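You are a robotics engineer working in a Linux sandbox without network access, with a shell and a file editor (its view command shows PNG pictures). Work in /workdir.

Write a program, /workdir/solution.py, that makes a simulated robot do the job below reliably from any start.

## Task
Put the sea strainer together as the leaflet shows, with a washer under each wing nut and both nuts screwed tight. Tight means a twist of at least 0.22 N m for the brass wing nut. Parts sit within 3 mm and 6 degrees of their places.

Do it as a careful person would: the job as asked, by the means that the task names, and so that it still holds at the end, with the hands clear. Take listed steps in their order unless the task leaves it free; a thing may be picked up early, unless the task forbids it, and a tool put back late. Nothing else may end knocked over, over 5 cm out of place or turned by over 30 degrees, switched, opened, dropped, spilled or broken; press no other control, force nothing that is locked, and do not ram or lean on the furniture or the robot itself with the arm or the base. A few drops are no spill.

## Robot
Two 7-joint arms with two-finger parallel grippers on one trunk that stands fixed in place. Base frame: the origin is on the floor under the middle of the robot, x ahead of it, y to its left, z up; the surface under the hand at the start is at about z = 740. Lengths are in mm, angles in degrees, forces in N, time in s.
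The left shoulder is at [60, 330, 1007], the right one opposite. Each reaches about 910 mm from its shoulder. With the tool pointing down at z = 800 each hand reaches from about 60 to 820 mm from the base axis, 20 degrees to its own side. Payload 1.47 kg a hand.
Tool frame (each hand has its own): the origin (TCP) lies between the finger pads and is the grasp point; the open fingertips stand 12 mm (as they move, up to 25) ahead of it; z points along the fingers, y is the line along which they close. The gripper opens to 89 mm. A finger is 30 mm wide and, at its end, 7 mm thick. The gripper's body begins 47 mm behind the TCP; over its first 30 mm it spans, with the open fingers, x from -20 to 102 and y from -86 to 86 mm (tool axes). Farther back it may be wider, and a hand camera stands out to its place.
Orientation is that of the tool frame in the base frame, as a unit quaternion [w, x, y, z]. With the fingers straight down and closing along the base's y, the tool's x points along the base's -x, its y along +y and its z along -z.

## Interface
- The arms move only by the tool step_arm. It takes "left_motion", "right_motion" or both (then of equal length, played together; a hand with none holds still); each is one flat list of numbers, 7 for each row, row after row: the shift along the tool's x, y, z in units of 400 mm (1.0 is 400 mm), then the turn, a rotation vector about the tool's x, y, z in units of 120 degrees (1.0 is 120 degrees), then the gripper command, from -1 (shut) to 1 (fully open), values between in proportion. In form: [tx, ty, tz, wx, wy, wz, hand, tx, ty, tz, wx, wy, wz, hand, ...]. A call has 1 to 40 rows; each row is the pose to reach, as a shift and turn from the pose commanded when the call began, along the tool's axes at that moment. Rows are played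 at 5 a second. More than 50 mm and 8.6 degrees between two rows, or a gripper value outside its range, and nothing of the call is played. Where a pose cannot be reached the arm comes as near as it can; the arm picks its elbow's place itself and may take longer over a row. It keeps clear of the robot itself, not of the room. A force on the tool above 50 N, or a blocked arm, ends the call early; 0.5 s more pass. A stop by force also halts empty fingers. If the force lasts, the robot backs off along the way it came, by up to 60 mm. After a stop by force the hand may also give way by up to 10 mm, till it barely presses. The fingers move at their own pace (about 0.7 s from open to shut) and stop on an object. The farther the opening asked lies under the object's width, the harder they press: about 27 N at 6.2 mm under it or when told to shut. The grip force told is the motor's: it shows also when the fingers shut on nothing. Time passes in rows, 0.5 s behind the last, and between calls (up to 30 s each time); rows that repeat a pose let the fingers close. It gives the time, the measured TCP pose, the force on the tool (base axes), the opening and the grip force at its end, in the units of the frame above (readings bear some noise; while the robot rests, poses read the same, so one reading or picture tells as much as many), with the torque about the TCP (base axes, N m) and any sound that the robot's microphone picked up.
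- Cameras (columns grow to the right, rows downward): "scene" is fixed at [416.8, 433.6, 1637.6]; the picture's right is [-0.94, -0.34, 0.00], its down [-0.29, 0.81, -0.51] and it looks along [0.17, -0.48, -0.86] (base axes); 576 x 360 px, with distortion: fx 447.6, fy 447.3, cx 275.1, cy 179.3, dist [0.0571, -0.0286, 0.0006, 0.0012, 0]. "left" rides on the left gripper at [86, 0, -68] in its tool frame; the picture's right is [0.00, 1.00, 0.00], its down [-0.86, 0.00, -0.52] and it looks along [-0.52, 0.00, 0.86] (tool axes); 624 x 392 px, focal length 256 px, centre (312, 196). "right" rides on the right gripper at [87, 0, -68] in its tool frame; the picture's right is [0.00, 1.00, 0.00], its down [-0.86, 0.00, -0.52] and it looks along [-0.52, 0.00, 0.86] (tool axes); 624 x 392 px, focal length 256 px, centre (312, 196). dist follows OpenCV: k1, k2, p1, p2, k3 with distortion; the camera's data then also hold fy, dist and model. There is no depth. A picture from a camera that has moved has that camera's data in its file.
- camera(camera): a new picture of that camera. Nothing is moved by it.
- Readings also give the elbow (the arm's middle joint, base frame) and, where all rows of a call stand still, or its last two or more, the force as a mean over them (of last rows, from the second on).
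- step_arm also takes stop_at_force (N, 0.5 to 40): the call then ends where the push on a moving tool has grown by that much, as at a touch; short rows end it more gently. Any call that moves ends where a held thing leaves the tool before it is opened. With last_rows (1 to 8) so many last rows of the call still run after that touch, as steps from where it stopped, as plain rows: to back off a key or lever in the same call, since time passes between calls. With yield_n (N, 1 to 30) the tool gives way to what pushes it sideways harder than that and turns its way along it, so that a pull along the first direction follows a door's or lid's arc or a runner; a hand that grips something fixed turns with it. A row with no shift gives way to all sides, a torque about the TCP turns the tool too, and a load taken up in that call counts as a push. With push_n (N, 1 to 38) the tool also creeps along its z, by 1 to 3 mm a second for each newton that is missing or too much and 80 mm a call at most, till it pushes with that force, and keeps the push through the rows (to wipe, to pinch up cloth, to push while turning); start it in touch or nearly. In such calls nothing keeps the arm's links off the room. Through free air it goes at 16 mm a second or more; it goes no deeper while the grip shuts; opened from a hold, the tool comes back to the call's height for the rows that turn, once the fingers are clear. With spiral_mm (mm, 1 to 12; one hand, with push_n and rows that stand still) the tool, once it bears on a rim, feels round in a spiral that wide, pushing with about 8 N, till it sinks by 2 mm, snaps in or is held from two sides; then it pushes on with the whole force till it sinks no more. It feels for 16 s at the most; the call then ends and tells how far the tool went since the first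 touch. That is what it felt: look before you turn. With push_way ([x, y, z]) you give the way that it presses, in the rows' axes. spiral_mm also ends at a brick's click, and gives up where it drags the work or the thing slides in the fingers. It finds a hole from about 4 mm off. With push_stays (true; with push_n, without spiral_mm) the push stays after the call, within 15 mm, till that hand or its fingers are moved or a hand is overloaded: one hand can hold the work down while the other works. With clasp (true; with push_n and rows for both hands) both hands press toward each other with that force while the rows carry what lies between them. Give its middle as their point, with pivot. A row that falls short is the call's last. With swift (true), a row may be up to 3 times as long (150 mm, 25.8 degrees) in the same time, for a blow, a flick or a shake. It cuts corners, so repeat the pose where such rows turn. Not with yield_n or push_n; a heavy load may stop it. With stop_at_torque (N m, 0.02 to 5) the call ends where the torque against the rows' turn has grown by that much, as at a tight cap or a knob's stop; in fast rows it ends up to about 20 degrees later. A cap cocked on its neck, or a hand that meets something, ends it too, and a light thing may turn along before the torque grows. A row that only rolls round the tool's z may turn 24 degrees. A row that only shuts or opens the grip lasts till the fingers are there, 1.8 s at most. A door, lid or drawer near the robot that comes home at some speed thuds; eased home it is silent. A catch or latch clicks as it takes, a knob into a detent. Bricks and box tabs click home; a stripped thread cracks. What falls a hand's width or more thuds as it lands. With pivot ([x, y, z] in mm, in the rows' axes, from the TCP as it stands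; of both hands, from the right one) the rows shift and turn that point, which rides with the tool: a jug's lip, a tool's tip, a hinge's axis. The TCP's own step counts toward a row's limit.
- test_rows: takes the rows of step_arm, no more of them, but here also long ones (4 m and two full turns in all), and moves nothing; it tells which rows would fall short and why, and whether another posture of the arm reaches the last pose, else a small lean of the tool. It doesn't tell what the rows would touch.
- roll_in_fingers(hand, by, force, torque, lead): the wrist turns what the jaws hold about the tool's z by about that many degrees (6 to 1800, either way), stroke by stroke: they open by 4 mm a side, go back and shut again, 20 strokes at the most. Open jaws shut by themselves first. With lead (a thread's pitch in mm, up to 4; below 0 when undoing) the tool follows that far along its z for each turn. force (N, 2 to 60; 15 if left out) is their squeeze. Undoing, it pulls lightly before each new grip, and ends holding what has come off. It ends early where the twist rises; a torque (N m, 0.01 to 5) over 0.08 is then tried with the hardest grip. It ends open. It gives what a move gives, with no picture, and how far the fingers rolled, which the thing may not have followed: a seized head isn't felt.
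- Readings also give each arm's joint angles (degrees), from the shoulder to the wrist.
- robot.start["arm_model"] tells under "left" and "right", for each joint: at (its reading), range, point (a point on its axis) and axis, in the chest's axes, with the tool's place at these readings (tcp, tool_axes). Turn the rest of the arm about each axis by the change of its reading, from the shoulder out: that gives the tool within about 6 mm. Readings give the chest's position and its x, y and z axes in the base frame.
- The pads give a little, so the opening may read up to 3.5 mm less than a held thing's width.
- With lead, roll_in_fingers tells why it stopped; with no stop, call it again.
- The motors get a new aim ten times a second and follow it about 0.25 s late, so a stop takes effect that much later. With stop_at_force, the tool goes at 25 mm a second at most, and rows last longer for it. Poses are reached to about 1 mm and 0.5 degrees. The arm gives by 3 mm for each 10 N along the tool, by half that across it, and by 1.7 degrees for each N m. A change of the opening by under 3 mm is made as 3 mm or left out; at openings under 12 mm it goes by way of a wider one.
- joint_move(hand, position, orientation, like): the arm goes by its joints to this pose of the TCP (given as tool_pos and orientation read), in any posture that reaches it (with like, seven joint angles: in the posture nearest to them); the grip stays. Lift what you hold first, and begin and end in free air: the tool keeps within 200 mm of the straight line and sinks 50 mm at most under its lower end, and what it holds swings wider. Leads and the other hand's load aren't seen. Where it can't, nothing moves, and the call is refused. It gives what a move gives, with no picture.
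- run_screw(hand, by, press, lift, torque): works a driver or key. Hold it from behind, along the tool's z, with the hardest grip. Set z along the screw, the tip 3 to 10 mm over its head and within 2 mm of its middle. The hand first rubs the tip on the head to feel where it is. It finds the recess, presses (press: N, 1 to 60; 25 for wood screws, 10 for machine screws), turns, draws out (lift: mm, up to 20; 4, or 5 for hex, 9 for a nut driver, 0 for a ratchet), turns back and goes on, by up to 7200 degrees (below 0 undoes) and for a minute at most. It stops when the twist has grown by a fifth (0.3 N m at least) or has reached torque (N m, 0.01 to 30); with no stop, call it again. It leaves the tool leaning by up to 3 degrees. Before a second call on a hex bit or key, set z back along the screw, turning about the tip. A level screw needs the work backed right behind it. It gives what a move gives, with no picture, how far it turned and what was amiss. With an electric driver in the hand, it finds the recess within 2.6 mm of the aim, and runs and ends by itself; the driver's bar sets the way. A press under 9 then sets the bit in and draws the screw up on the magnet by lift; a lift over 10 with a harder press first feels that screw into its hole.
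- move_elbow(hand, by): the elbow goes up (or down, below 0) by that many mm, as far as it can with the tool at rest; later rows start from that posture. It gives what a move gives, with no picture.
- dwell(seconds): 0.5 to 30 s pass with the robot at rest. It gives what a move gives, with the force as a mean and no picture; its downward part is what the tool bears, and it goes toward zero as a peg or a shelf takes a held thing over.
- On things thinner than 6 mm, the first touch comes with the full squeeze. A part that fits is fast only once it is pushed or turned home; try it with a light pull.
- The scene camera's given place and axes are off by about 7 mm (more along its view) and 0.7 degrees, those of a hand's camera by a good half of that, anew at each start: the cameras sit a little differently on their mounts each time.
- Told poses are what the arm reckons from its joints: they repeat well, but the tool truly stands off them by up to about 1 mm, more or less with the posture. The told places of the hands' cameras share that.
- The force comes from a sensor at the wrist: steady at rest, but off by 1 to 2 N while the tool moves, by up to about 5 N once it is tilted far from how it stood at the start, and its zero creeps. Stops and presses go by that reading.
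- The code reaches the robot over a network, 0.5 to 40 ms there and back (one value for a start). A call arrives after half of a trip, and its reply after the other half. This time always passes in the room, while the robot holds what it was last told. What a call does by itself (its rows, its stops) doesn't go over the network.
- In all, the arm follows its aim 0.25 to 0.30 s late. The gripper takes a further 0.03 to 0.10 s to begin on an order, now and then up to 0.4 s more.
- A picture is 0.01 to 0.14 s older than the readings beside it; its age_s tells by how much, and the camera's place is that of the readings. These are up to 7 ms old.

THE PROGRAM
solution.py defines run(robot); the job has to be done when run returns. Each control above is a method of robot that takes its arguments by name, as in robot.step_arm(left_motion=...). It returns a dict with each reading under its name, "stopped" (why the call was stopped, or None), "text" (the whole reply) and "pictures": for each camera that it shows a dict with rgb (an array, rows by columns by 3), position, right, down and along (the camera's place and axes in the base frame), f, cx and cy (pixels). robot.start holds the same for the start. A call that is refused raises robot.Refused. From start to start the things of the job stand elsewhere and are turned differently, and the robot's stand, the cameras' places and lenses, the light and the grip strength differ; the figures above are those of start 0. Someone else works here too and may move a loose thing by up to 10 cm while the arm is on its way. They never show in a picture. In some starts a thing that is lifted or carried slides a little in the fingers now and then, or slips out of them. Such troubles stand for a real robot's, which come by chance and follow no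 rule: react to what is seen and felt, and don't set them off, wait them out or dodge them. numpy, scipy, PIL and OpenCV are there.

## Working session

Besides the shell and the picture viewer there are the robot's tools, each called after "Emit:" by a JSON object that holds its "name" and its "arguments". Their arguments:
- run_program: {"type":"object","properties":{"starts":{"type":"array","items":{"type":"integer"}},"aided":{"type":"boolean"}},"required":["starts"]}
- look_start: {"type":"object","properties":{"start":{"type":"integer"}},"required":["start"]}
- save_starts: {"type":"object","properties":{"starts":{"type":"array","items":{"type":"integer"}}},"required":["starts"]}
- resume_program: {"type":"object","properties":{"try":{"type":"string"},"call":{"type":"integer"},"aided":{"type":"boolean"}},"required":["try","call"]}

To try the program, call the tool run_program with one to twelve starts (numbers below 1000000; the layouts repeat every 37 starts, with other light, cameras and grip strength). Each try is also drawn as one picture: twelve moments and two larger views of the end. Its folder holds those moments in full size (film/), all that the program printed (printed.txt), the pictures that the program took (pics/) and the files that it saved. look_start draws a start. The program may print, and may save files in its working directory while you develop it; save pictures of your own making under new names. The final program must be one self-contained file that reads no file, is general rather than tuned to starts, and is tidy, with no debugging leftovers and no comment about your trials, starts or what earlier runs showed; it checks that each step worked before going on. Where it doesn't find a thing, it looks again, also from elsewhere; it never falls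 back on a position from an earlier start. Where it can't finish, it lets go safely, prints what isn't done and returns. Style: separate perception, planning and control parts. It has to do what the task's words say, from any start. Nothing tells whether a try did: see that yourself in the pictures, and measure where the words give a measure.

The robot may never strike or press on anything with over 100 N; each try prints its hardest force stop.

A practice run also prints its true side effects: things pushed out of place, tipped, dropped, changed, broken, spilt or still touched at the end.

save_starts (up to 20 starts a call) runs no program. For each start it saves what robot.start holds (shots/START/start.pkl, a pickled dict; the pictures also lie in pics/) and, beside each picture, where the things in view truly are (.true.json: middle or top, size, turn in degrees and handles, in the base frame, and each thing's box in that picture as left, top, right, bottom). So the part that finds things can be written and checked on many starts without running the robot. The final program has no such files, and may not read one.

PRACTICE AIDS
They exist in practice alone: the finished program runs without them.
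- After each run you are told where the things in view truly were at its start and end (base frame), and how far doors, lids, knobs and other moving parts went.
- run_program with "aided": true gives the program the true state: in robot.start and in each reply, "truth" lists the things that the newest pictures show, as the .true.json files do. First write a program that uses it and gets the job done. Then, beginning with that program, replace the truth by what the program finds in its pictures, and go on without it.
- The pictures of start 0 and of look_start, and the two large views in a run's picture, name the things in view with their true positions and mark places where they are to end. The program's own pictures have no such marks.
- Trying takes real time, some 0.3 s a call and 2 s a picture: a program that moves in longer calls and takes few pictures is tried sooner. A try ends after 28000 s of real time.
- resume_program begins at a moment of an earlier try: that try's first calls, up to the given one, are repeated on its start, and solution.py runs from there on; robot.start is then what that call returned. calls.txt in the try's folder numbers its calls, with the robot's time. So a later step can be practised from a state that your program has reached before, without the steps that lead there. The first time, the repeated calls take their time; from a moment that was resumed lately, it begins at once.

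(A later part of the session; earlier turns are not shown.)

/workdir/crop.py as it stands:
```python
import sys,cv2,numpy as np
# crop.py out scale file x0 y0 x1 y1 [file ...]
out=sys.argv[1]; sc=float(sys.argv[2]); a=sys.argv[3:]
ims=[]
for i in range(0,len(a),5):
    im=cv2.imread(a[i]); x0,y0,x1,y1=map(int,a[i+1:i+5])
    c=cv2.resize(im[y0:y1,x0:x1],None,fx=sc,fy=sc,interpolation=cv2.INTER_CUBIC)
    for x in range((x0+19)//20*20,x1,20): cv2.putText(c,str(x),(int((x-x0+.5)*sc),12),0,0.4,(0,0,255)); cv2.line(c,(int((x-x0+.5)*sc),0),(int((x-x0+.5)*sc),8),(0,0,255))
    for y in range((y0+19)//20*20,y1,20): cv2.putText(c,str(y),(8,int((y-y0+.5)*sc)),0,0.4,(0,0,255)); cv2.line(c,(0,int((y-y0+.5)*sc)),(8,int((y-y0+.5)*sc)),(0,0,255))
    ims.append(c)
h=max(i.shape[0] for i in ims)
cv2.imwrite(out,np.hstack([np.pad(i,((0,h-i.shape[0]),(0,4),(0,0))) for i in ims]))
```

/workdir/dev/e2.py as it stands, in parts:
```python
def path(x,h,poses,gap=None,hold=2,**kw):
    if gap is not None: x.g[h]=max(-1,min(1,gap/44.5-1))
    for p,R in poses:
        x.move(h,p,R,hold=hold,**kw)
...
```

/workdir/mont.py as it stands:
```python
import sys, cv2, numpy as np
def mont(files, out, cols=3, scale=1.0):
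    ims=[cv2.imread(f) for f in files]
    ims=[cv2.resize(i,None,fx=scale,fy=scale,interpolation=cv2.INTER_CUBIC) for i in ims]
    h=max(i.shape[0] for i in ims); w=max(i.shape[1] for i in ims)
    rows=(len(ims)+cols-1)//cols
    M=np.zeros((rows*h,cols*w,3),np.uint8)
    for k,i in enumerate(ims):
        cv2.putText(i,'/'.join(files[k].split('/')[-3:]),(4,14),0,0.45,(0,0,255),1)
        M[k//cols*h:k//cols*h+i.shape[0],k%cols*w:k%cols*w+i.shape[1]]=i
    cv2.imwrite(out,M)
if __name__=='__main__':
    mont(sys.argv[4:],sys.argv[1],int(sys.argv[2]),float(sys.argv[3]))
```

```bash
cd /workdir; grep -n -E "dwell|touch|stopped" runs/005_start3/printed.txt | cut -c1-150 | head -40; awk '/dwell/{c++} c==3{print; n++} n>10{exit}' runs/005_start3/printed.txt | cut -c1-100;  grep -E "^(left|right) ->" runs/005_start3/printed.txt | python3 -c "
import sys,re
for l in sys.stdin:
    m=re.search(r'err (\S+) (\S+)',l)
    if (float(m[1])>2.5 or float(m[2])>0.7) and 'stopped' not in l: print(l.strip()[:230])
"; python3 mont.py v/m.png 4 0.75 runs/005_start3/left_{fing89,fing50,fing15,fing0,body0,body2,body3,body4,body5,body6,body7,body8,side0,side1,side2,side3}.png; python3 mont.py v/m2.png 4 0.75 runs/005_start3/left_{seal,lid,basket}*.png runs/005_start3/right_{yoke,wash,nut}*.png
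```

```text
74:dwell [420.2, 351.0, 801.9] [0.002, -0.499, 0.866, 0.002] [-0.2, -0.3, 0.0]
75:dwell [420.2, 351.0, 802.0] [0.002, -0.5, 0.866, 0.002] [-0.2, -0.1, -0.2]
76:dwell [420.2, 351.0, 802.0] [0.002, -0.5, 0.866, 0.002] [-0.1, -0.3, 0.0]
86:left -> [420 350 745] at [420.1 349.5 764.6] err 19.6 0.00 F [-0.2, 0.1, 0.0] gap 0.0 22.4 J [87.5, -64.9, -94.1, 144.7, -78.2, 67.7, -71.0] stop s
107:stopped in row 13 (left hand): the force on the tool changed by as much as was asked; the commanded pose now lies on the row's line, as far along 
108:touch 0 [420.1, 349.5, 764.6] [-0.2, 0.1, 0.1] 0.0
111:left -> [420 350 745] at [420.2 349.9 765.2] err 20.2 0.16 F [-0.1, 0.0, 0.3] gap 23.9 0.0 J [87.5, -64.6, -94.0, 144.7, -77.9, 67.5, -71.2] stop 
113:touch 24 [420.3, 349.9, 765.2] [-0.1, -0.3, 0.1] 23.9
116:left -> [420 350 745] at [419.7 350.  763. ] err 18.0 0.15 F [-0.3, 0.1, 0.2] gap 48.1 0.1 J [87.5, -64.3, -94.4, 144.8, -78.1, 66.9, -71.2] stop 
118:touch 48 [419.7, 350.0, 763.0] [-0.1, 0.0, 0.3] 48.1
121:left -> [420 350 745] at [420.9 350.1 758.9] err 13.9 0.00 F [-0.2, 0.0, 0.3] gap 69.9 0.0 J [88.1, -64.0, -95.5, 144.6, -78.7, 66.1, -71.0] stop 
123:touch 70 [420.9, 350.1, 758.9] [-0.3, -0.1, 0.4] 69.9
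126:left -> [420 350 745] at [420.8 349.7 752.3] err 7.3 0.16 F [0.1, -0.1, 0.4] gap 88.9 0.0 J [88.8, -63.7, -96.9, 144.5, -79.5, 65.0, -70.6] stop s
128:touch 89 [420.7, 349.8, 752.3] [0.1, -0.1, 0.6] 88.9
201:dwell [421.4, -350.3, 800.3] [0.001, 0.5, 0.866, -0.002] [0.3, -0.1, 0.1]
202:dwell [421.4, -350.2, 800.3] [0.001, 0.5, 0.866, -0.002] [0.1, -0.1, 0.0]
203:dwell [421.4, -350.2, 800.3] [0.001, 0.5, 0.866, -0.002] [0.2, 0.0, 0.0]
213:right -> [ 420 -350  745] at [ 420.3 -349.4  764.9] err 19.9 0.00 F [0.3, -0.4, 0.5] gap 0.0 22.8 J [135.9, -6.3, -140.6, 151.5, -10.4, 23.9, -115
234:stopped in row 13 (right hand): the force on the tool changed by as much as was asked; the commanded pose now lies on the row's line, as far along
235:touch 0 [420.3, -349.3, 764.9] [0.4, -0.1, 0.4] 0.0
238:right -> [ 420 -350  745] at [ 420.7 -350.1  765.7] err 20.7 0.16 F [0.1, -0.1, 0.1] gap 23.9 0.0 J [134.7, -6.3, -139.6, 151.5, -10.5, 24.0, -115
240:touch 24 [420.7, -350.2, 765.7] [0.1, 0.0, 0.0] 23.9
243:right -> [ 420 -350  745] at [ 420.7 -349.9  763.8] err 18.8 0.16 F [0.2, 0.0, 0.7] gap 48.1 0.0 J [133.8, -6.9, -138.8, 151.4, -11.8, 23.7, -114.
245:touch 48 [420.6, -349.9, 763.8] [0.5, 0.1, 0.5] 48.1
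248:right -> [ 420 -350  745] at [ 420.8 -349.9  759.3] err 14.3 0.13 F [0.1, -0.3, 0.8] gap 69.9 0.1 J [132.8, -8.3, -138.3, 151.3, -14.5, 23.1, -112
250:touch 70 [420.7, -349.9, 759.3] [0.4, -0.3, 0.9] 69.9
253:right -> [ 420 -350  745] at [ 419.8 -349.7  752.7] err 7.7 0.16 F [-0.1, -0.4, 1.0] gap 88.9 0.1 J [131.9, -10.0, -138.2, 151.3, -18.4, 22.2, -10
255:touch 89 [419.8, -349.7, 752.7] [-0.1, -0.3, 0.8] 88.9
dwell [420.2, 351.0, 802.0] [0.002, -0.5, 0.866, 0.002] [-0.1, -0.3, 0.0]
left -> [420.7 351.  802. ] at [420.2 351.  802. ] err 0.5 0.10 F [-0.2, -0.4, -0.2] gap 0.0 23.2 J 
left -> [420.7 351.  802. ] at [421.3 351.3 802.1] err 0.7 0.10 F [-0.3, -0.2, -0.2] gap 0.0 22.8 J 
left -> [421.8 351.3 802.1] at [421.3 351.3 802.1] err 0.5 0.00 F [-0.2, -0.1, 0.0] gap 0.0 22.7 J [
left -> [420.8 351.3 802.1] at [421.3 351.3 802.2] err 0.5 0.00 F [-0.2, 0.0, -0.2] gap 0.0 22.6 J [
left -> [420.8 351.3 802.2] at [421.3 351.3 802.2] err 0.5 0.00 F [-0.2, -0.1, -0.2] gap 0.0 22.2 J 
left -> [420.8 351.3 802.2] at [420.3 351.  801.9] err 0.7 0.00 F [-0.3, -0.1, 0.1] gap 0.0 22.3 J [
left -> [421.3 351.  801.9] at [421.3 351.5 801.8] err 0.5 0.00 F [-0.2, 0.2, 0.0] gap 0.0 22.6 J [8
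left -> [420.3 351.5 801.8] at [420.4 351.2 802.1] err 0.4 0.00 F [-0.1, 0.0, -0.5] gap 0.0 23.0 J [
left -> [420 350 775] at [419.9 349.4 774.8] err 0.6 0.00 F [0.1, -0.3, 0.1] gap 0.0 23.0 J [86.7, -
left -> [420 350 745] at [420.1 349.5 764.6] err 19.6 0.00 F [-0.2, 0.1, 0.0] gap 0.0 22.4 J [87.5, 
left -> [576.7 -86.8 960.1] at [556.9 -74.9 959.2] err 23.2 11.49 F [1.8, 0.0, -1.2] gap 88.9 0.1 J [64.0, 68.1, -35.7, 27.9, -14.8, 105.3, -74.5] stop None t 54.1 []
left -> [576.7 -86.8 893.5] at [557.1 -75.1 958.1] err 68.5 11.44 F [1.6, -0.1, -1.0] gap 88.9 0.0 J [62.6, 70.4, -35.8, 23.4, -14.3, 107.3, -75.0] stop None t 54.9 []
left -> [546.7 -86.8 960. ] at [556.  -73.9 958.3] err 16.0 10.96 F [1.6, 0.1, -1.3] gap 88.9 0.1 J [62.7, 70.1, -35.8, 23.9, -14.3, 107.5, -74.6] stop None t 55.6 []
right -> [576.7  86.8 960. ] at [557.5  73.8 960.4] err 23.2 11.72 F [0.0, -0.4, 0.0] gap 88.9 0.1 J [67.0, 72.7, -58.0, 26.1, 4.8, 105.8, -80.2] stop None t 242.9 []
right -> [576.7  86.8 893.5] at [557.7  73.6 958.5] err 69.0 11.43 F [0.1, -0.4, 0.1] gap 88.9 0.1 J [66.6, 73.0, -57.6, 25.4, 4.6, 106.1, -79.7] stop None t 243.6 []
right -> [546.7  86.8 960. ] at [556.8  72.6 957.7] err 17.6 10.93 F [0.0, -0.2, 0.1] gap 88.9 0.1 J [66.0, 73.3, -57.0, 24.3, 4.3, 106.9, -79.2] stop None t 244.4 []
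right -> [591.2  32.8 957.7] at [589.8  35.6 957.5] err 3.1 0.48 F [-0.9, 0.7, -0.2] gap 88.9 0.2 J [60.5, 58.2, -47.2, 42.9, 14.5, 96.1, -76.1] stop None t 245.7 []
```

View /workdir/v/m.png

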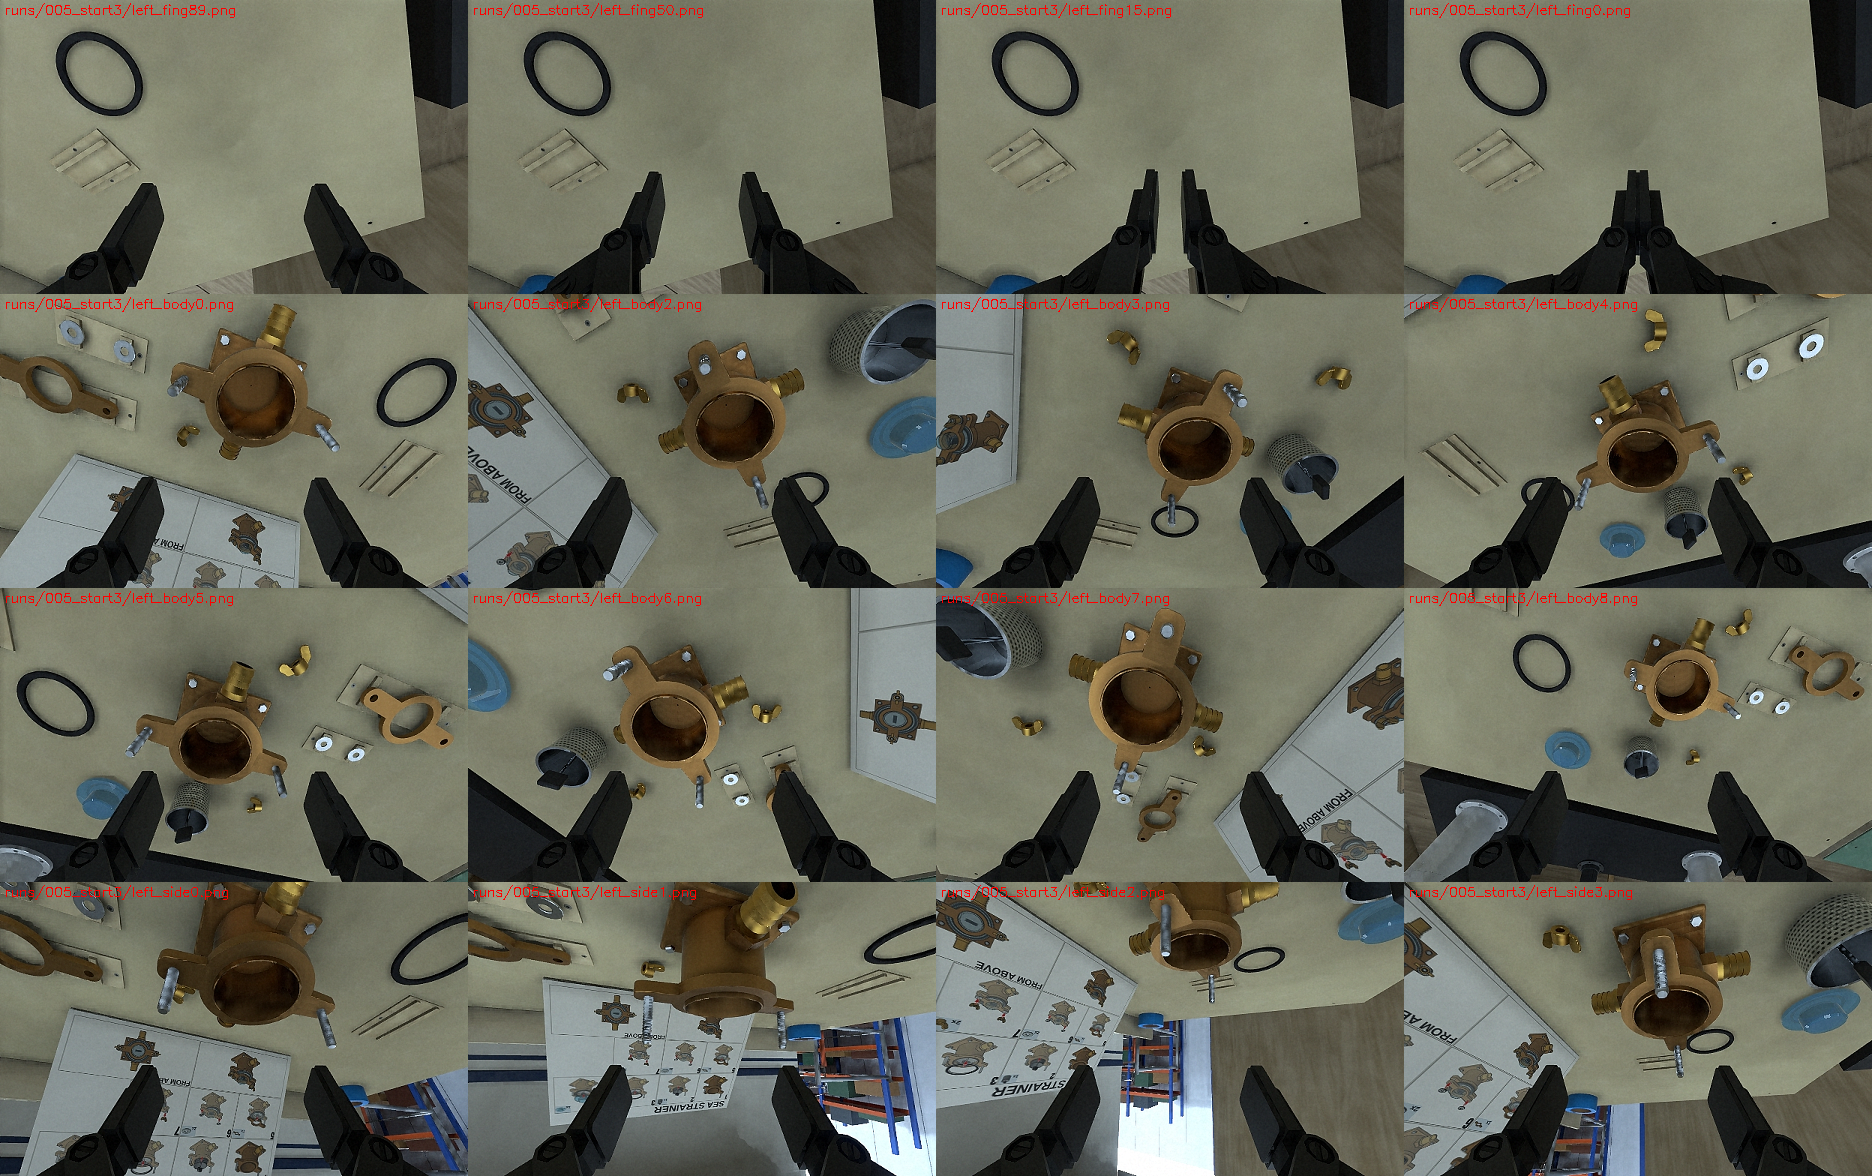

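View /workdir/v/m2.png

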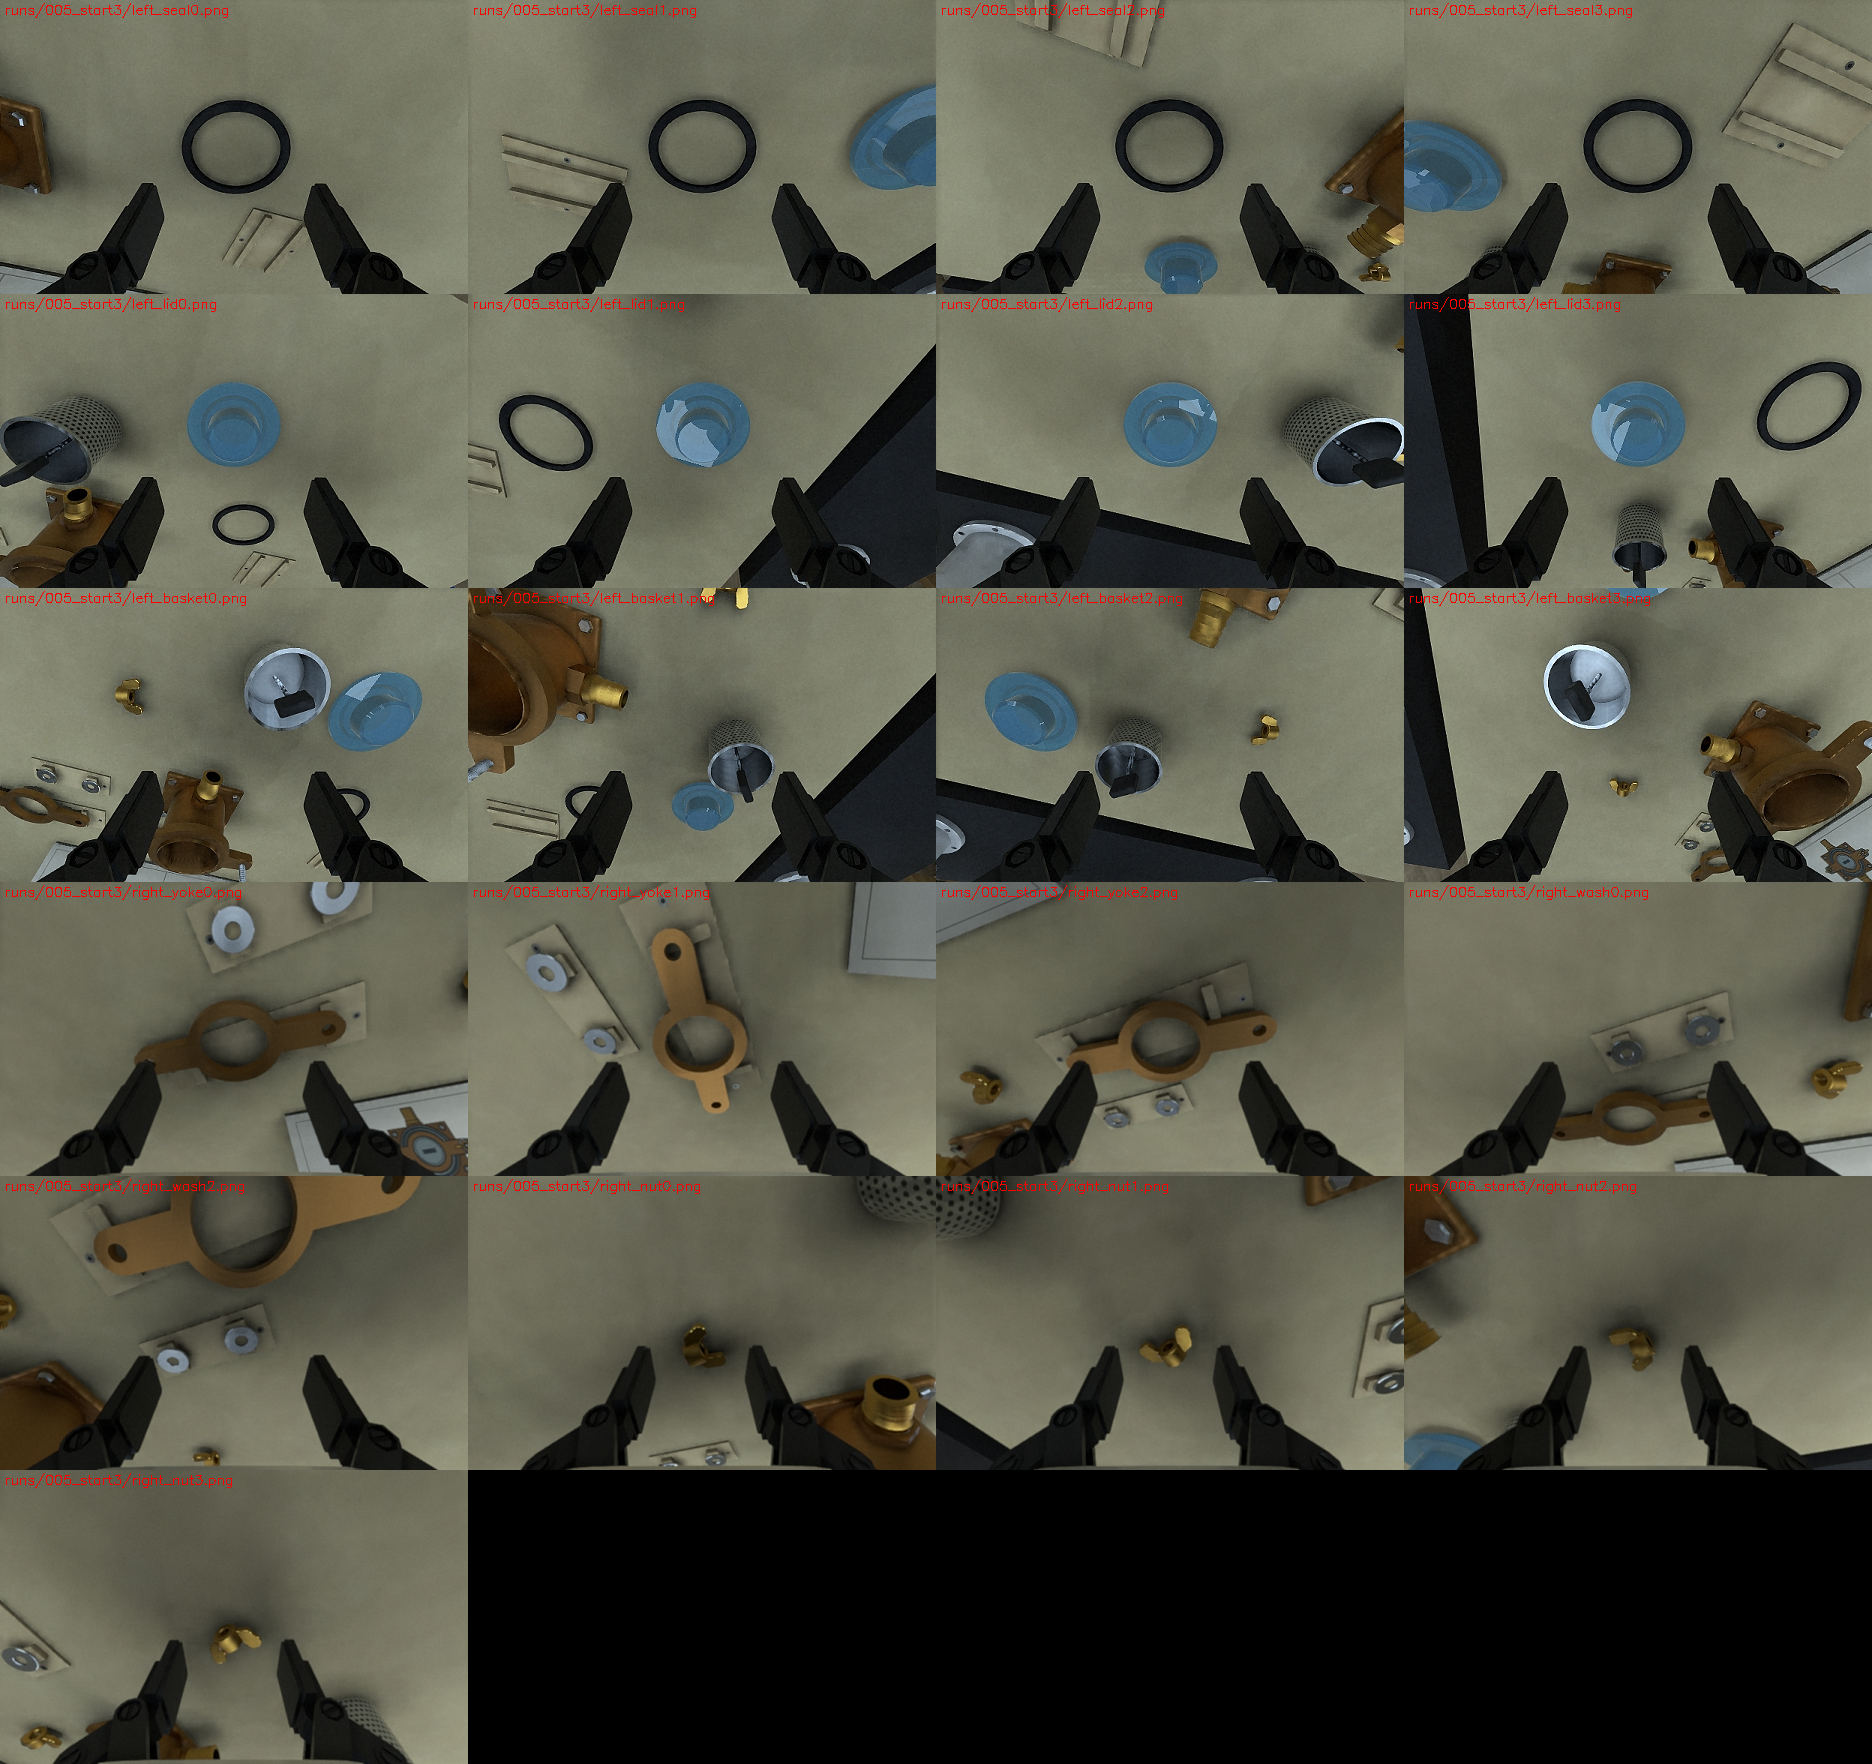

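```bash
cd /workdir; cat > dev/ba.py <<'E'
import pickle,glob,numpy as np,cv2,sys,os
from scipy.spatial.transform import Rotation as Rot
from scipy.optimize import least_squares
from scipy.sparse import lil_matrix
np.set_printoptions(precision=2,suppress=True,linewidth=200)
def load(run,h,pat='*'):
    V={}
    for f in sorted(glob.glob(f'{run}/{h}_{pat}.pkl')):
        d=pickle.load(open(f,'rb'));p=d['pic'];st=d['state']
        q=st[h+'_orientation']
        Rc=np.array([p['right'],p['down'],p['along']]).T; u,_,vt=np.linalg.svd(Rc);Rc=u@vt
        V[os.path.basename(f)[len(h)+1:-4]]=dict(rgb=p['rgb'],C=np.array(p['position']),Rc=Rc,f=p['f'],p=np.array(st[h+'_tool_pos']),R=Rot.from_quat([q[1],q[2],q[3],q[0]]).as_matrix(),gap=st[h+'_finger_gap'])
    return V
def proj(C,R,f,P,c=(311.5,195.5)):
    Q=(P-C)@R; return Q[...,:2]/Q[...,2:]*f+c
if __name__=='__main__':
  run=sys.argv[1]
  for h in ['left','right']:
    V=load(run,h); names=[n for n in V if not n.startswith('fing')]
    m=np.array([v['R'].T@(v['C']-v['p']) for v in V.values()]); print(h,'mount',m.mean(0),m.std(0))
    rr=np.array([Rot.from_matrix(v['R'].T@v['Rc']).as_rotvec(degrees=True) for v in V.values()]);print(rr.mean(0),rr.std(0))
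    # features on the table plane, matched in rectified views
    res=1.0; gx,gy=np.meshgrid(np.arange(300,850,res),np.arange(-400,400,res),indexing='ij'); G=np.stack([gx,gy,np.full_like(gx,742)],-1)
    obs=[];pts=[]
    sift=cv2.SIFT_create(contrastThreshold=0.02)
    K={}
    for n in names:
        v=V[n]; g=cv2.cvtColor(v['rgb'],cv2.COLOR_RGB2GRAY); g2=cv2.resize(g,None,fx=2,fy=2,interpolation=cv2.INTER_CUBIC)
        k,d=sift.detectAndCompute(g2,None); K[n]=((np.array([a.pt for a in k])-0.25+0.5)/2-0.5,d)
    bf=cv2.BFMatcher()
    def ray(v,uv): 
        d=np.c_[(uv-(311.5,195.5))/v['f'],np.ones(len(uv))]@v['Rc'].T; return d/np.linalg.norm(d,axis=1)[:,None]
    M=[]
    for i,a in enumerate(names):
        for b in names[i+1:]:
            ms=[m for m,n2 in bf.knnMatch(K[a][1],K[b][1],k=2) if m.distance<0.7*n2.distance]
            if not ms: continue
            ua=K[a][0][[m.queryIdx for m in ms]];ub=K[b][0][[m.trainIdx for m in ms]]
            da,db=ray(V[a],ua),ray(V[b],ub); w=V[b]['C']-V[a]['C']; c=(da*db).sum(1)
            s=((da@w)-c*(db@w))/(1-c*c+1e-9); t=(c*(da@w)-(db@w))/(1-c*c+1e-9)
            Pa=V[a]['C']+da*s[:,None];Pb=V[b]['C']+db*t[:,None]
            ok=(np.linalg.norm(Pa-Pb,axis=1)<12)&(s>80)&(t>80)&(s<600)&(t<600)&(c<0.99)&(Pa[:,2]>720)&(np.linalg.norm(ua-ub,axis=1)>5)
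            for j in np.where(ok)[0]: M.append((names.index(a),names.index(b),*ua[j],*ub[j]))
    M=np.array(M);print(len(M))
    C=np.array([V[n]['C'] for n in names]);RC=np.array([V[n]['Rc'] for n in names]);ia=M[:,0].astype(int);ib=M[:,1].astype(int)
    def cams(x,full):
        C2=C+RC@x[:3]; R2=RC@Rot.from_rotvec(np.radians(x[3:6])).as_matrix()
        if full: e=x[7:].reshape(-1,6); C2=C2+e[:,:3]; R2=R2@Rot.from_rotvec(np.radians(e[:,3:])).as_matrix()
        return C2,R2
    def resid(x,full,ret=False):
        C2,R2=cams(x,full); f=256.1+x[6]
        def rays(i,uv):
            d=np.einsum('nij,nj->ni',R2[i],np.c_[(uv-(311.5,195.5))/f,np.ones(len(uv))]);return d/np.linalg.norm(d,axis=1)[:,None]
        da,db=rays(ia,M[:,2:4]),rays(ib,M[:,4:6]);w=C2[ib]-C2[ia];n=np.cross(da,db);n/=np.linalg.norm(n,axis=1)[:,None];c=(da*db).sum(1)
        s=((da*w).sum(1)-c*(db*w).sum(1))/(1-c*c);t=(c*(da*w).sum(1)-(db*w).sum(1))/(1-c*c)
        r=(n*w).sum(1)/np.hypot(s,t)*f
        if ret: return r,C2[ia]+da*s[:,None]
        pr=[x[:3]/4*.3,x[3:6]/.4*.3,x[6:7]/2*.3]
        if full: pr.append((x[7:].reshape(-1,6)/[.4,.4,.4,.05,.05,.05]).ravel()*.3)
        return np.concatenate([r,*pr])
    s=least_squares(resid,np.zeros(7),args=(False,),loss='soft_l1',f_scale=1);s=least_squares(resid,s.x,args=(False,),loss='cauchy',f_scale=.4)
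    r,P=resid(s.x,False,True);print('handeye',s.x,'med',np.median(abs(r)),'sd',np.sqrt(np.diag(np.linalg.inv(s.jac.T@s.jac)))*.3)
    z=P[(abs(r)<.5)&(P[:,2]<755),2]; print('z',np.percentile(z,[10,25,50,75,90]))
    s2=least_squares(resid,np.r_[s.x,np.zeros(6*len(names))],args=(True,),loss='cauchy',f_scale=.4)
    r,P=resid(s2.x,True,True);print('full',s2.x[:7],np.median(abs(r)),s2.x[7:].reshape(-1,6).std(0))
    pickle.dump(s.x,open(f'{run}/he_{h}.pk','wb'))
E
python3 dev/ba.py runs/005_start3
```

```text
left mount [ 86.45  -0.11 -67.7 ] [0.32 0.3  0.21]
[-24.42 -24.37  87.56] [0.05 0.07 0.05]
2499
handeye [ 0.55  0.63 -3.16  0.51 -0.27 -0.02 -0.34] med 0.39916118309430554 sd [0.07 0.14 0.32 0.02 0.01 0.01 0.22]
z [737.37 740.39 743.06 747.84 751.48]
full [ 0.42  0.72 -2.41  0.52 -0.2  -0.12 -1.36] 0.25123063194179207 [0.36 0.59 0.81 0.03 0.04 0.06]
right mount [ 86.45   0.05 -68.5 ] [0.27 0.22 0.24]
[-24.41 -24.44  87.55] [0.06 0.05 0.05]
1684
handeye [ 1.92  2.84 -2.7   0.31 -0.25  0.33  0.28] med 0.18188867113556412 sd [0.1  0.15 0.35 0.02 0.02 0.02 0.24]
z [740.57 742.73 746.13 750.63 753.19]
full [ 2.06  3.41 -3.21  0.32 -0.23  0.26 -0.02] 0.1583994906758664 [0.32 0.32 0.7  0.02 0.02 0.06]
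```

```bash
cd /workdir; python3 - <<'E'
import cv2,numpy as np
for n in ['left_fing89','left_fing50','left_fing15']:
    a=cv2.imread(f'runs/005_start3/{n}.png'); cv2.imwrite(f'v/{n}.png',(255*(a/255.)**0.55).astype(np.uint8))
E
python3 crop.py v/m.png 5 v/left_fing89.png 100 225 230 392 v/left_fing50.png 170 215 280 392 v/left_fing15.png 240 215 380 392
```

```text
(no output)
```

View /workdir/v/m.png

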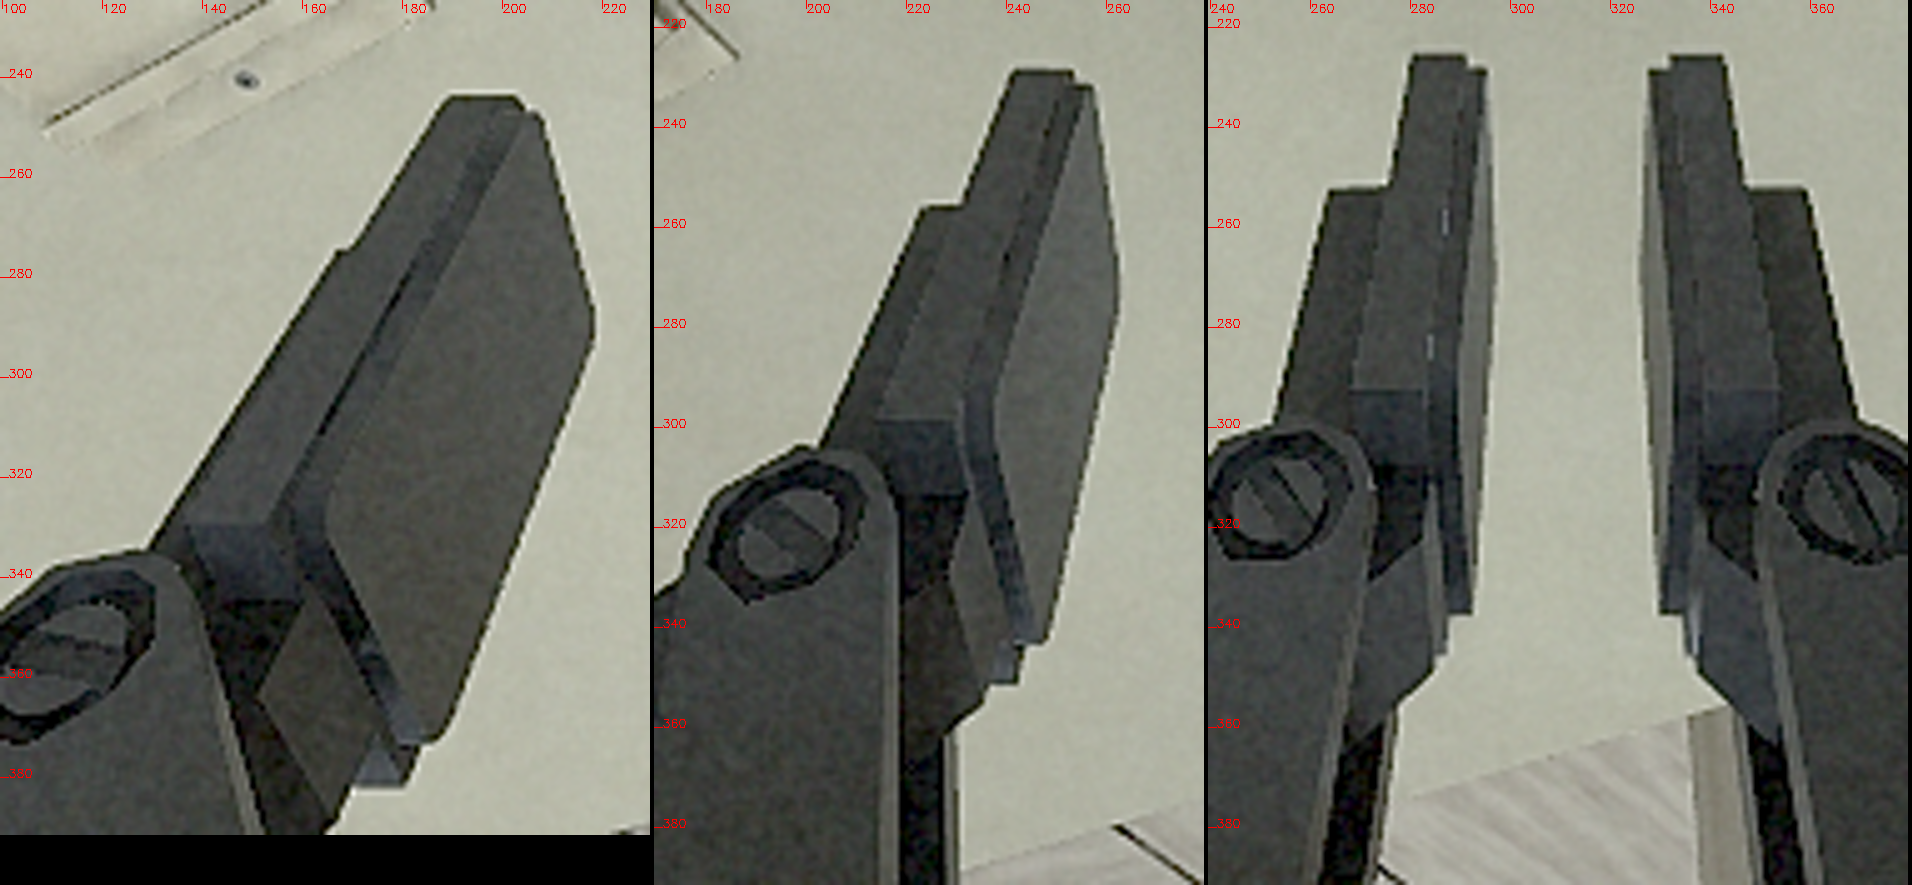

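```bash
cd /workdir; cat > dev/g0.py <<'E'
# offline geometry measuring
import sys; sys.path.insert(0,'/workdir/dev')
from ba import *
def circle(r,c=(0,0),n=40,a0=0,a1=360,end=False):
    a=np.radians(np.linspace(a0,a1,n,endpoint=end)); return np.c_[c[0]+r*np.cos(a),c[1]+r*np.sin(a)]
def rrect(w,h,r,c=(0,0),n=5):
    return np.vstack([circle(r,(c[0]+sx*(w/2-r),c[1]+sy*(h/2-r)),n,a,a+90,True) for sx,sy,a in [(1,1,0),(-1,1,90),(-1,-1,180),(1,-1,270)]])
def prism(loops,z0,z1,top=None,R=np.eye(3),t=(0,0,0)):
    top=top or loops
    f=lambda L,z:np.c_[L,np.full(len(L),z)]@R.T+t
    return [(f(a,z0),f(b,z1)) for a,b in zip(loops,top)],R[:,2]
class Shape:
    def __init__(s,solids):
        V=[];E=[];NA=[];NB=[];s.caps=[];Q=[];n=0;G=[]
        for gi,(walls,up) in enumerate(solids):
            lo_c=[];hi_c=[]
            for lo,hi in walls:
                k=len(lo);i=np.arange(k);j=(i+1)%k
                w=np.cross(lo[j]-lo+hi[j]-hi,hi-lo);U=np.tile(up,(k,1))
                V+=[lo,hi];E+=[np.c_[i,j]+n,np.c_[i,j]+n+k,np.c_[j,j+k]+n];NA+=[w,w,w];NB+=[-U,U,w[j]];G+=[gi]*(3*k)
                Q.append(np.c_[i,j,j+k,i+k]+n);lo_c.append(i+n);hi_c.append(i+n+k);n+=2*k
            s.caps+=[lo_c,hi_c]
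        s.V=np.vstack(V);s.E=np.vstack(E);s.NA=np.vstack(NA);s.NB=np.vstack(NB);s.Q=np.vstack(Q);s.G=np.array(G)
    def mask(s,uv,shape,S=3):
        m=np.zeros((shape[0]*S,shape[1]*S),np.uint8);p=np.round(np.clip((uv+.5)*S-.5,-2e4,2e4)*16).astype(np.int32)
        for c in s.caps: cv2.fillPoly(m,[p[i] for i in c],1,shift=4)
        for q in s.Q: cv2.fillConvexPoly(m,p[q],1,shift=4)
        return m
    def contour(s,uv,eye,shape,step=2,occl=None):
        d=eye-s.V[s.E[:,0]];sel=np.where(((d*s.NA).sum(1)>0)!=((d*s.NB).sum(1)>0))[0];e=s.E[sel]
        L=np.linalg.norm(uv[e[:,1]]-uv[e[:,0]],axis=1);L=np.minimum(L,600);cum=np.r_[0,np.cumsum(L)];a=np.arange(step/2,cum[-1],step);k=np.searchsorted(cum,a,side='right')-1
        fr=((a-cum[k])/L[k])[:,None];e=e[k];p=uv[e[:,0]]*(1-fr)+uv[e[:,1]]*fr;t=uv[e[:,1]]-uv[e[:,0]];t/=np.linalg.norm(t,axis=1)[:,None];n=np.c_[t[:,1],-t[:,0]]
        m=s.mask(uv,shape)
        def at(m,q):
            i=np.round((q+.5)*3-.5).astype(int);return m[np.clip(i[:,1],0,m.shape[0]-1),np.clip(i[:,0],0,m.shape[1]-1)]>0
        A,B=at(m,p+n*1.0),at(m,p-n*1.0);n[A]*=-1
        ok=(A!=B)&~at(m,p+n*2.5)&(p>4).all(1)&(p<np.array(shape[::-1])-5).all(1)
        if occl is not None: ok&=~occl[np.clip(p[:,1].astype(int),0,shape[0]-1),np.clip(p[:,0].astype(int),0,shape[1]-1)]
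        return e[ok],fr[ok],p[ok],n[ok]
def sample(img,p):
    return cv2.remap(img,p[...,0].astype(np.float32),p[...,1].astype(np.float32),cv2.INTER_LINEAR,borderMode=cv2.BORDER_REPLICATE)
def edges(img,p,n,k):
    s=np.arange(-k-1.5,k+1.51,.5);t=np.c_[-n[:,1],n[:,0]]
    pr=sum(sample(img,(p+t*o)[:,None]+n[:,None]*s[None,:,None]) for o in(-1,0,1))/3
    g=pr[:,4:]-pr[:,:-4];g=np.linalg.norm(g,axis=2) if g.ndim==3 else g; s=s[2:-2]
    i=np.argmax((g*np.exp(-.5*(s/k/1.2)**2))[:,1:-1],1)+1;r=np.arange(len(p));a,b,c=g[r,i-1],g[r,i],g[r,i+1]
    ok=(b>=a)&(b>=c)
    return s[i]+.5*np.clip(.5*(a-c)/(a-2*b+c-1e-9),-1,1),b*ok
def getviews(run,h,he=None):
    V=load(run,h);x=pickle.load(open(f'{run}/he_{h}.pk','rb')) if he is None else he
    for v in V.values():
        v['C']=v['C']+v['Rc']@x[:3];v['Rc']=v['Rc']@Rot.from_rotvec(np.radians(x[3:6])).as_matrix();v['img']=v['rgb'].astype(np.float32)
        v['occl']=cv2.dilate(((v['rgb'].max(2)<45)&(np.arange(392)[:,None]>215)).astype(np.uint8),np.ones((9,9)))>0
    return V
def pose(x): return Rot.from_euler('xyz',[x[4],x[5],x[3]],degrees=True).as_matrix(),x[:3]
def fit(build,par,free,x0,sx,views,ks=(6,4,3,2,2,1.5),perview=0.,out=None,occl=True,thr=12,zoom=3):
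    par=dict(par);x=np.array(x0,float);sx=np.array(sx,float);nv=len(views)
    z=np.r_[x,[par[k] for k in free],np.zeros(3*nv)];z0=z.copy();sz=np.r_[sx,np.full(len(free),3.),np.full(3*nv,perview+1e-4)]
    def un(z): return build(**{**par,**dict(zip(free,z[6:]))})
    for k in ks:
        sh=un(z);R,t=pose(z);O=[]
        for i,v in enumerate(views):
            ti=t+z[6+len(free)+3*i:][:3]
            uv=proj(v['C'],v['Rc'],v['f'],sh.V@R.T+ti);e,fr,p,n=sh.contour(uv,R.T@(v['C']-ti),(392,624),occl=v['occl'] if occl else None)
            d,w=edges(v['img'],p,n,k);ok=w>thr;O.append((e[ok],fr[ok],(p+n*d[:,None])[ok],n[ok],np.minimum(w[ok]/40,1)))
        def res(z):
            Vv=un(z).V;R,t=pose(z);r=[]
            for i,(v,(e,fr,q,n,w)) in enumerate(zip(views,O)):
                P=(Vv[e[:,0]]*(1-fr)+Vv[e[:,1]]*fr)@R.T+t+z[6+len(free)+3*i:][:3];r.append(((proj(v['C'],v['Rc'],v['f'],P)-q)*n).sum(1))
            return np.concatenate(r)
        W=np.concatenate([o[4] for o in O])
        r=res(z);J=np.array([(res(z+np.eye(len(z))[j]*.01)-r)/.01 for j in range(len(z))]).T;dz=np.zeros(len(z))
        for it in range(6):
            rr=r+J@dz;w=W/(1+(rr/(k/3))**2);H=J.T@(J*w[:,None])+np.diag(4/sz**2);dz-=np.linalg.solve(H,J.T@(w*rr)+4*(z+dz-z0)/sz**2)
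        z=z+dz
    print('pose',z[:6],{k:round(v,2) for k,v in zip(free,z[6:].tolist())},'med',np.median(abs(rr)).round(2),len(rr))
    if perview: print('perview',z[6+len(free):].reshape(-1,3).T)
    if out:
        T=[];sh=un(z);R,t=pose(z)
        for i,v in enumerate(views):
            ti=t+z[6+len(free)+3*i:][:3];uv=proj(v['C'],v['Rc'],v['f'],sh.V@R.T+ti);e,fr,p,n=sh.contour(uv,R.T@(v['C']-ti),(392,624),step=1.5)
            c=(uv.min(0)+uv.max(0))/2;hs=(uv.max(0)-uv.min(0)).max()/2+8;sc=zoom*50/hs
            im=cv2.warpAffine(v['rgb'][...,::-1],np.array([[sc,0,zoom*50-c[0]*sc],[0,sc,zoom*50-c[1]*sc]]),(zoom*100,zoom*100),flags=cv2.INTER_CUBIC);im=(255*(im/255.)**.75).astype(np.uint8)
            for q in (p-c)*sc+zoom*50: cv2.circle(im,tuple(np.round(q).astype(int)),1,(0,0,255),-1)
            T.append(im)
        cols=18//zoom
        while len(T)%cols and len(T)>cols:T.append(T[0]*0)
        cv2.imwrite(out,np.vstack([np.hstack(T[i:i+cols]) for i in range(0,len(T),cols)]))
    return z,{**par,**dict(zip(free,z[6:].tolist()))}
Ry90=Rot.from_euler('y',90,degrees=True).as_matrix()
E
cat > dev/g1.py <<'E'
from g0 import *
run='runs/005_start3'
L=getviews(run,'left');Rr=getviews(run,'right')
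def body(pw,ph,br,fr,f0,f1,lw,ll,lr,l0,l1,sy,sr,sh,bz,bl,brr,hr):
    S=[prism([rrect(pw,pw,3)],0,ph),prism([circle(br)],ph,f0),prism([circle(fr)],f0,f1),prism([rrect(lw,2*ll,lr)],l0,l1)]
    S+=[prism([circle(sr,(0,s*sy),16)],l1,sh) for s in(1,-1)]
    S+=[prism([circle(brr,n=20)],-bl,bl,R=Ry90,t=(0,0,bz)),prism([circle(hr,n=6,a0=30,a1=390)],-50,50,R=Ry90,t=(0,0,bz))]
    return Shape(S)
par=dict(pw=110,ph=6,br=41,fr=47,f0=70,f1=80,lw=24,ll=80,lr=8,l0=70,l1=80,sy=67,sr=4,sh=125,bz=45,bl=90,brr=12,hr=17)
vs=[v for n,v in L.items() if n.startswith(('body','side'))]
z,par=fit(body,par,list(par),[600,0,740,0,0,0],[3,3,2,1,.1,.1],vs,ks=(10,8,8,6,6,4,3,2,2,1.5,1.5),perview=.5,out='v/m.png',zoom=4)
vs=[v for n,v in Rr.items() if n.startswith(('body','side'))]
z,par=fit(body,par,list(par),[600,0,740,0,0,0],[3,3,2,1,.1,.1],vs,perview=.5)
E
cd /workdir; python3 dev/g1.py
```

```text
pose [598.82   2.83 740.14  -0.46  -0.     0.02] {'pw': 114.57, 'ph': 6.29, 'br': 41.42, 'fr': 41.78, 'f0': 70.0, 'f1': 79.37, 'lw': 29.63, 'll': 85.4, 'lr': 6.11, 'l0': 75.41, 'l1': 79.09, 'sy': 67.82, 'sr': 4.7, 'sh': 123.18, 'bz': 43.21, 'bl': 84.96, 'brr': 9.95, 'hr': 17.59} med 0.57 1037
perview [[-0.04 -0.11 -0.01  0.01 -0.03 -0.05 -0.03  0.21  0.12 -0.13 -0.07  0.13 -0.   -0.09  0.05]
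 [ 0.12  0.13  0.08 -0.04 -0.06  0.02  0.15 -0.1   0.05  0.03 -0.02 -0.21 -0.02  0.05 -0.08]
 [-0.01 -0.02  0.01 -0.04 -0.01 -0.01  0.05 -0.1  -0.05  0.03 -0.    0.09 -0.01  0.12 -0.04]]
pose [599.68   1.28 738.69   0.01  -0.01  -0.  ] {'pw': 115.1, 'ph': 7.06, 'br': 41.48, 'fr': 44.03, 'f0': 69.88, 'f1': 75.83, 'lw': 32.12, 'll': 86.27, 'lr': 4.51, 'l0': 76.73, 'l1': 78.85, 'sy': 68.34, 'sr': 6.46, 'sh': 121.34, 'bz': 43.94, 'bl': 85.36, 'brr': 8.75, 'hr': 17.88} med 0.42 604
perview [[ 0.07  0.08 -0.04 -0.24  0.07  0.06 -0.04  0.09  0.05  0.04 -0.02  0.07 -0.16 -0.04 -0.01]
 [ 0.08  0.1   0.01  0.02 -0.01  0.08 -0.04  0.04  0.02  0.03  0.01 -0.06 -0.1  -0.08 -0.05]
 [-0.    0.   -0.   -0.02 -0.03 -0.02  0.02 -0.    0.02 -0.01  0.01  0.07 -0.18  0.04  0.03]]
```

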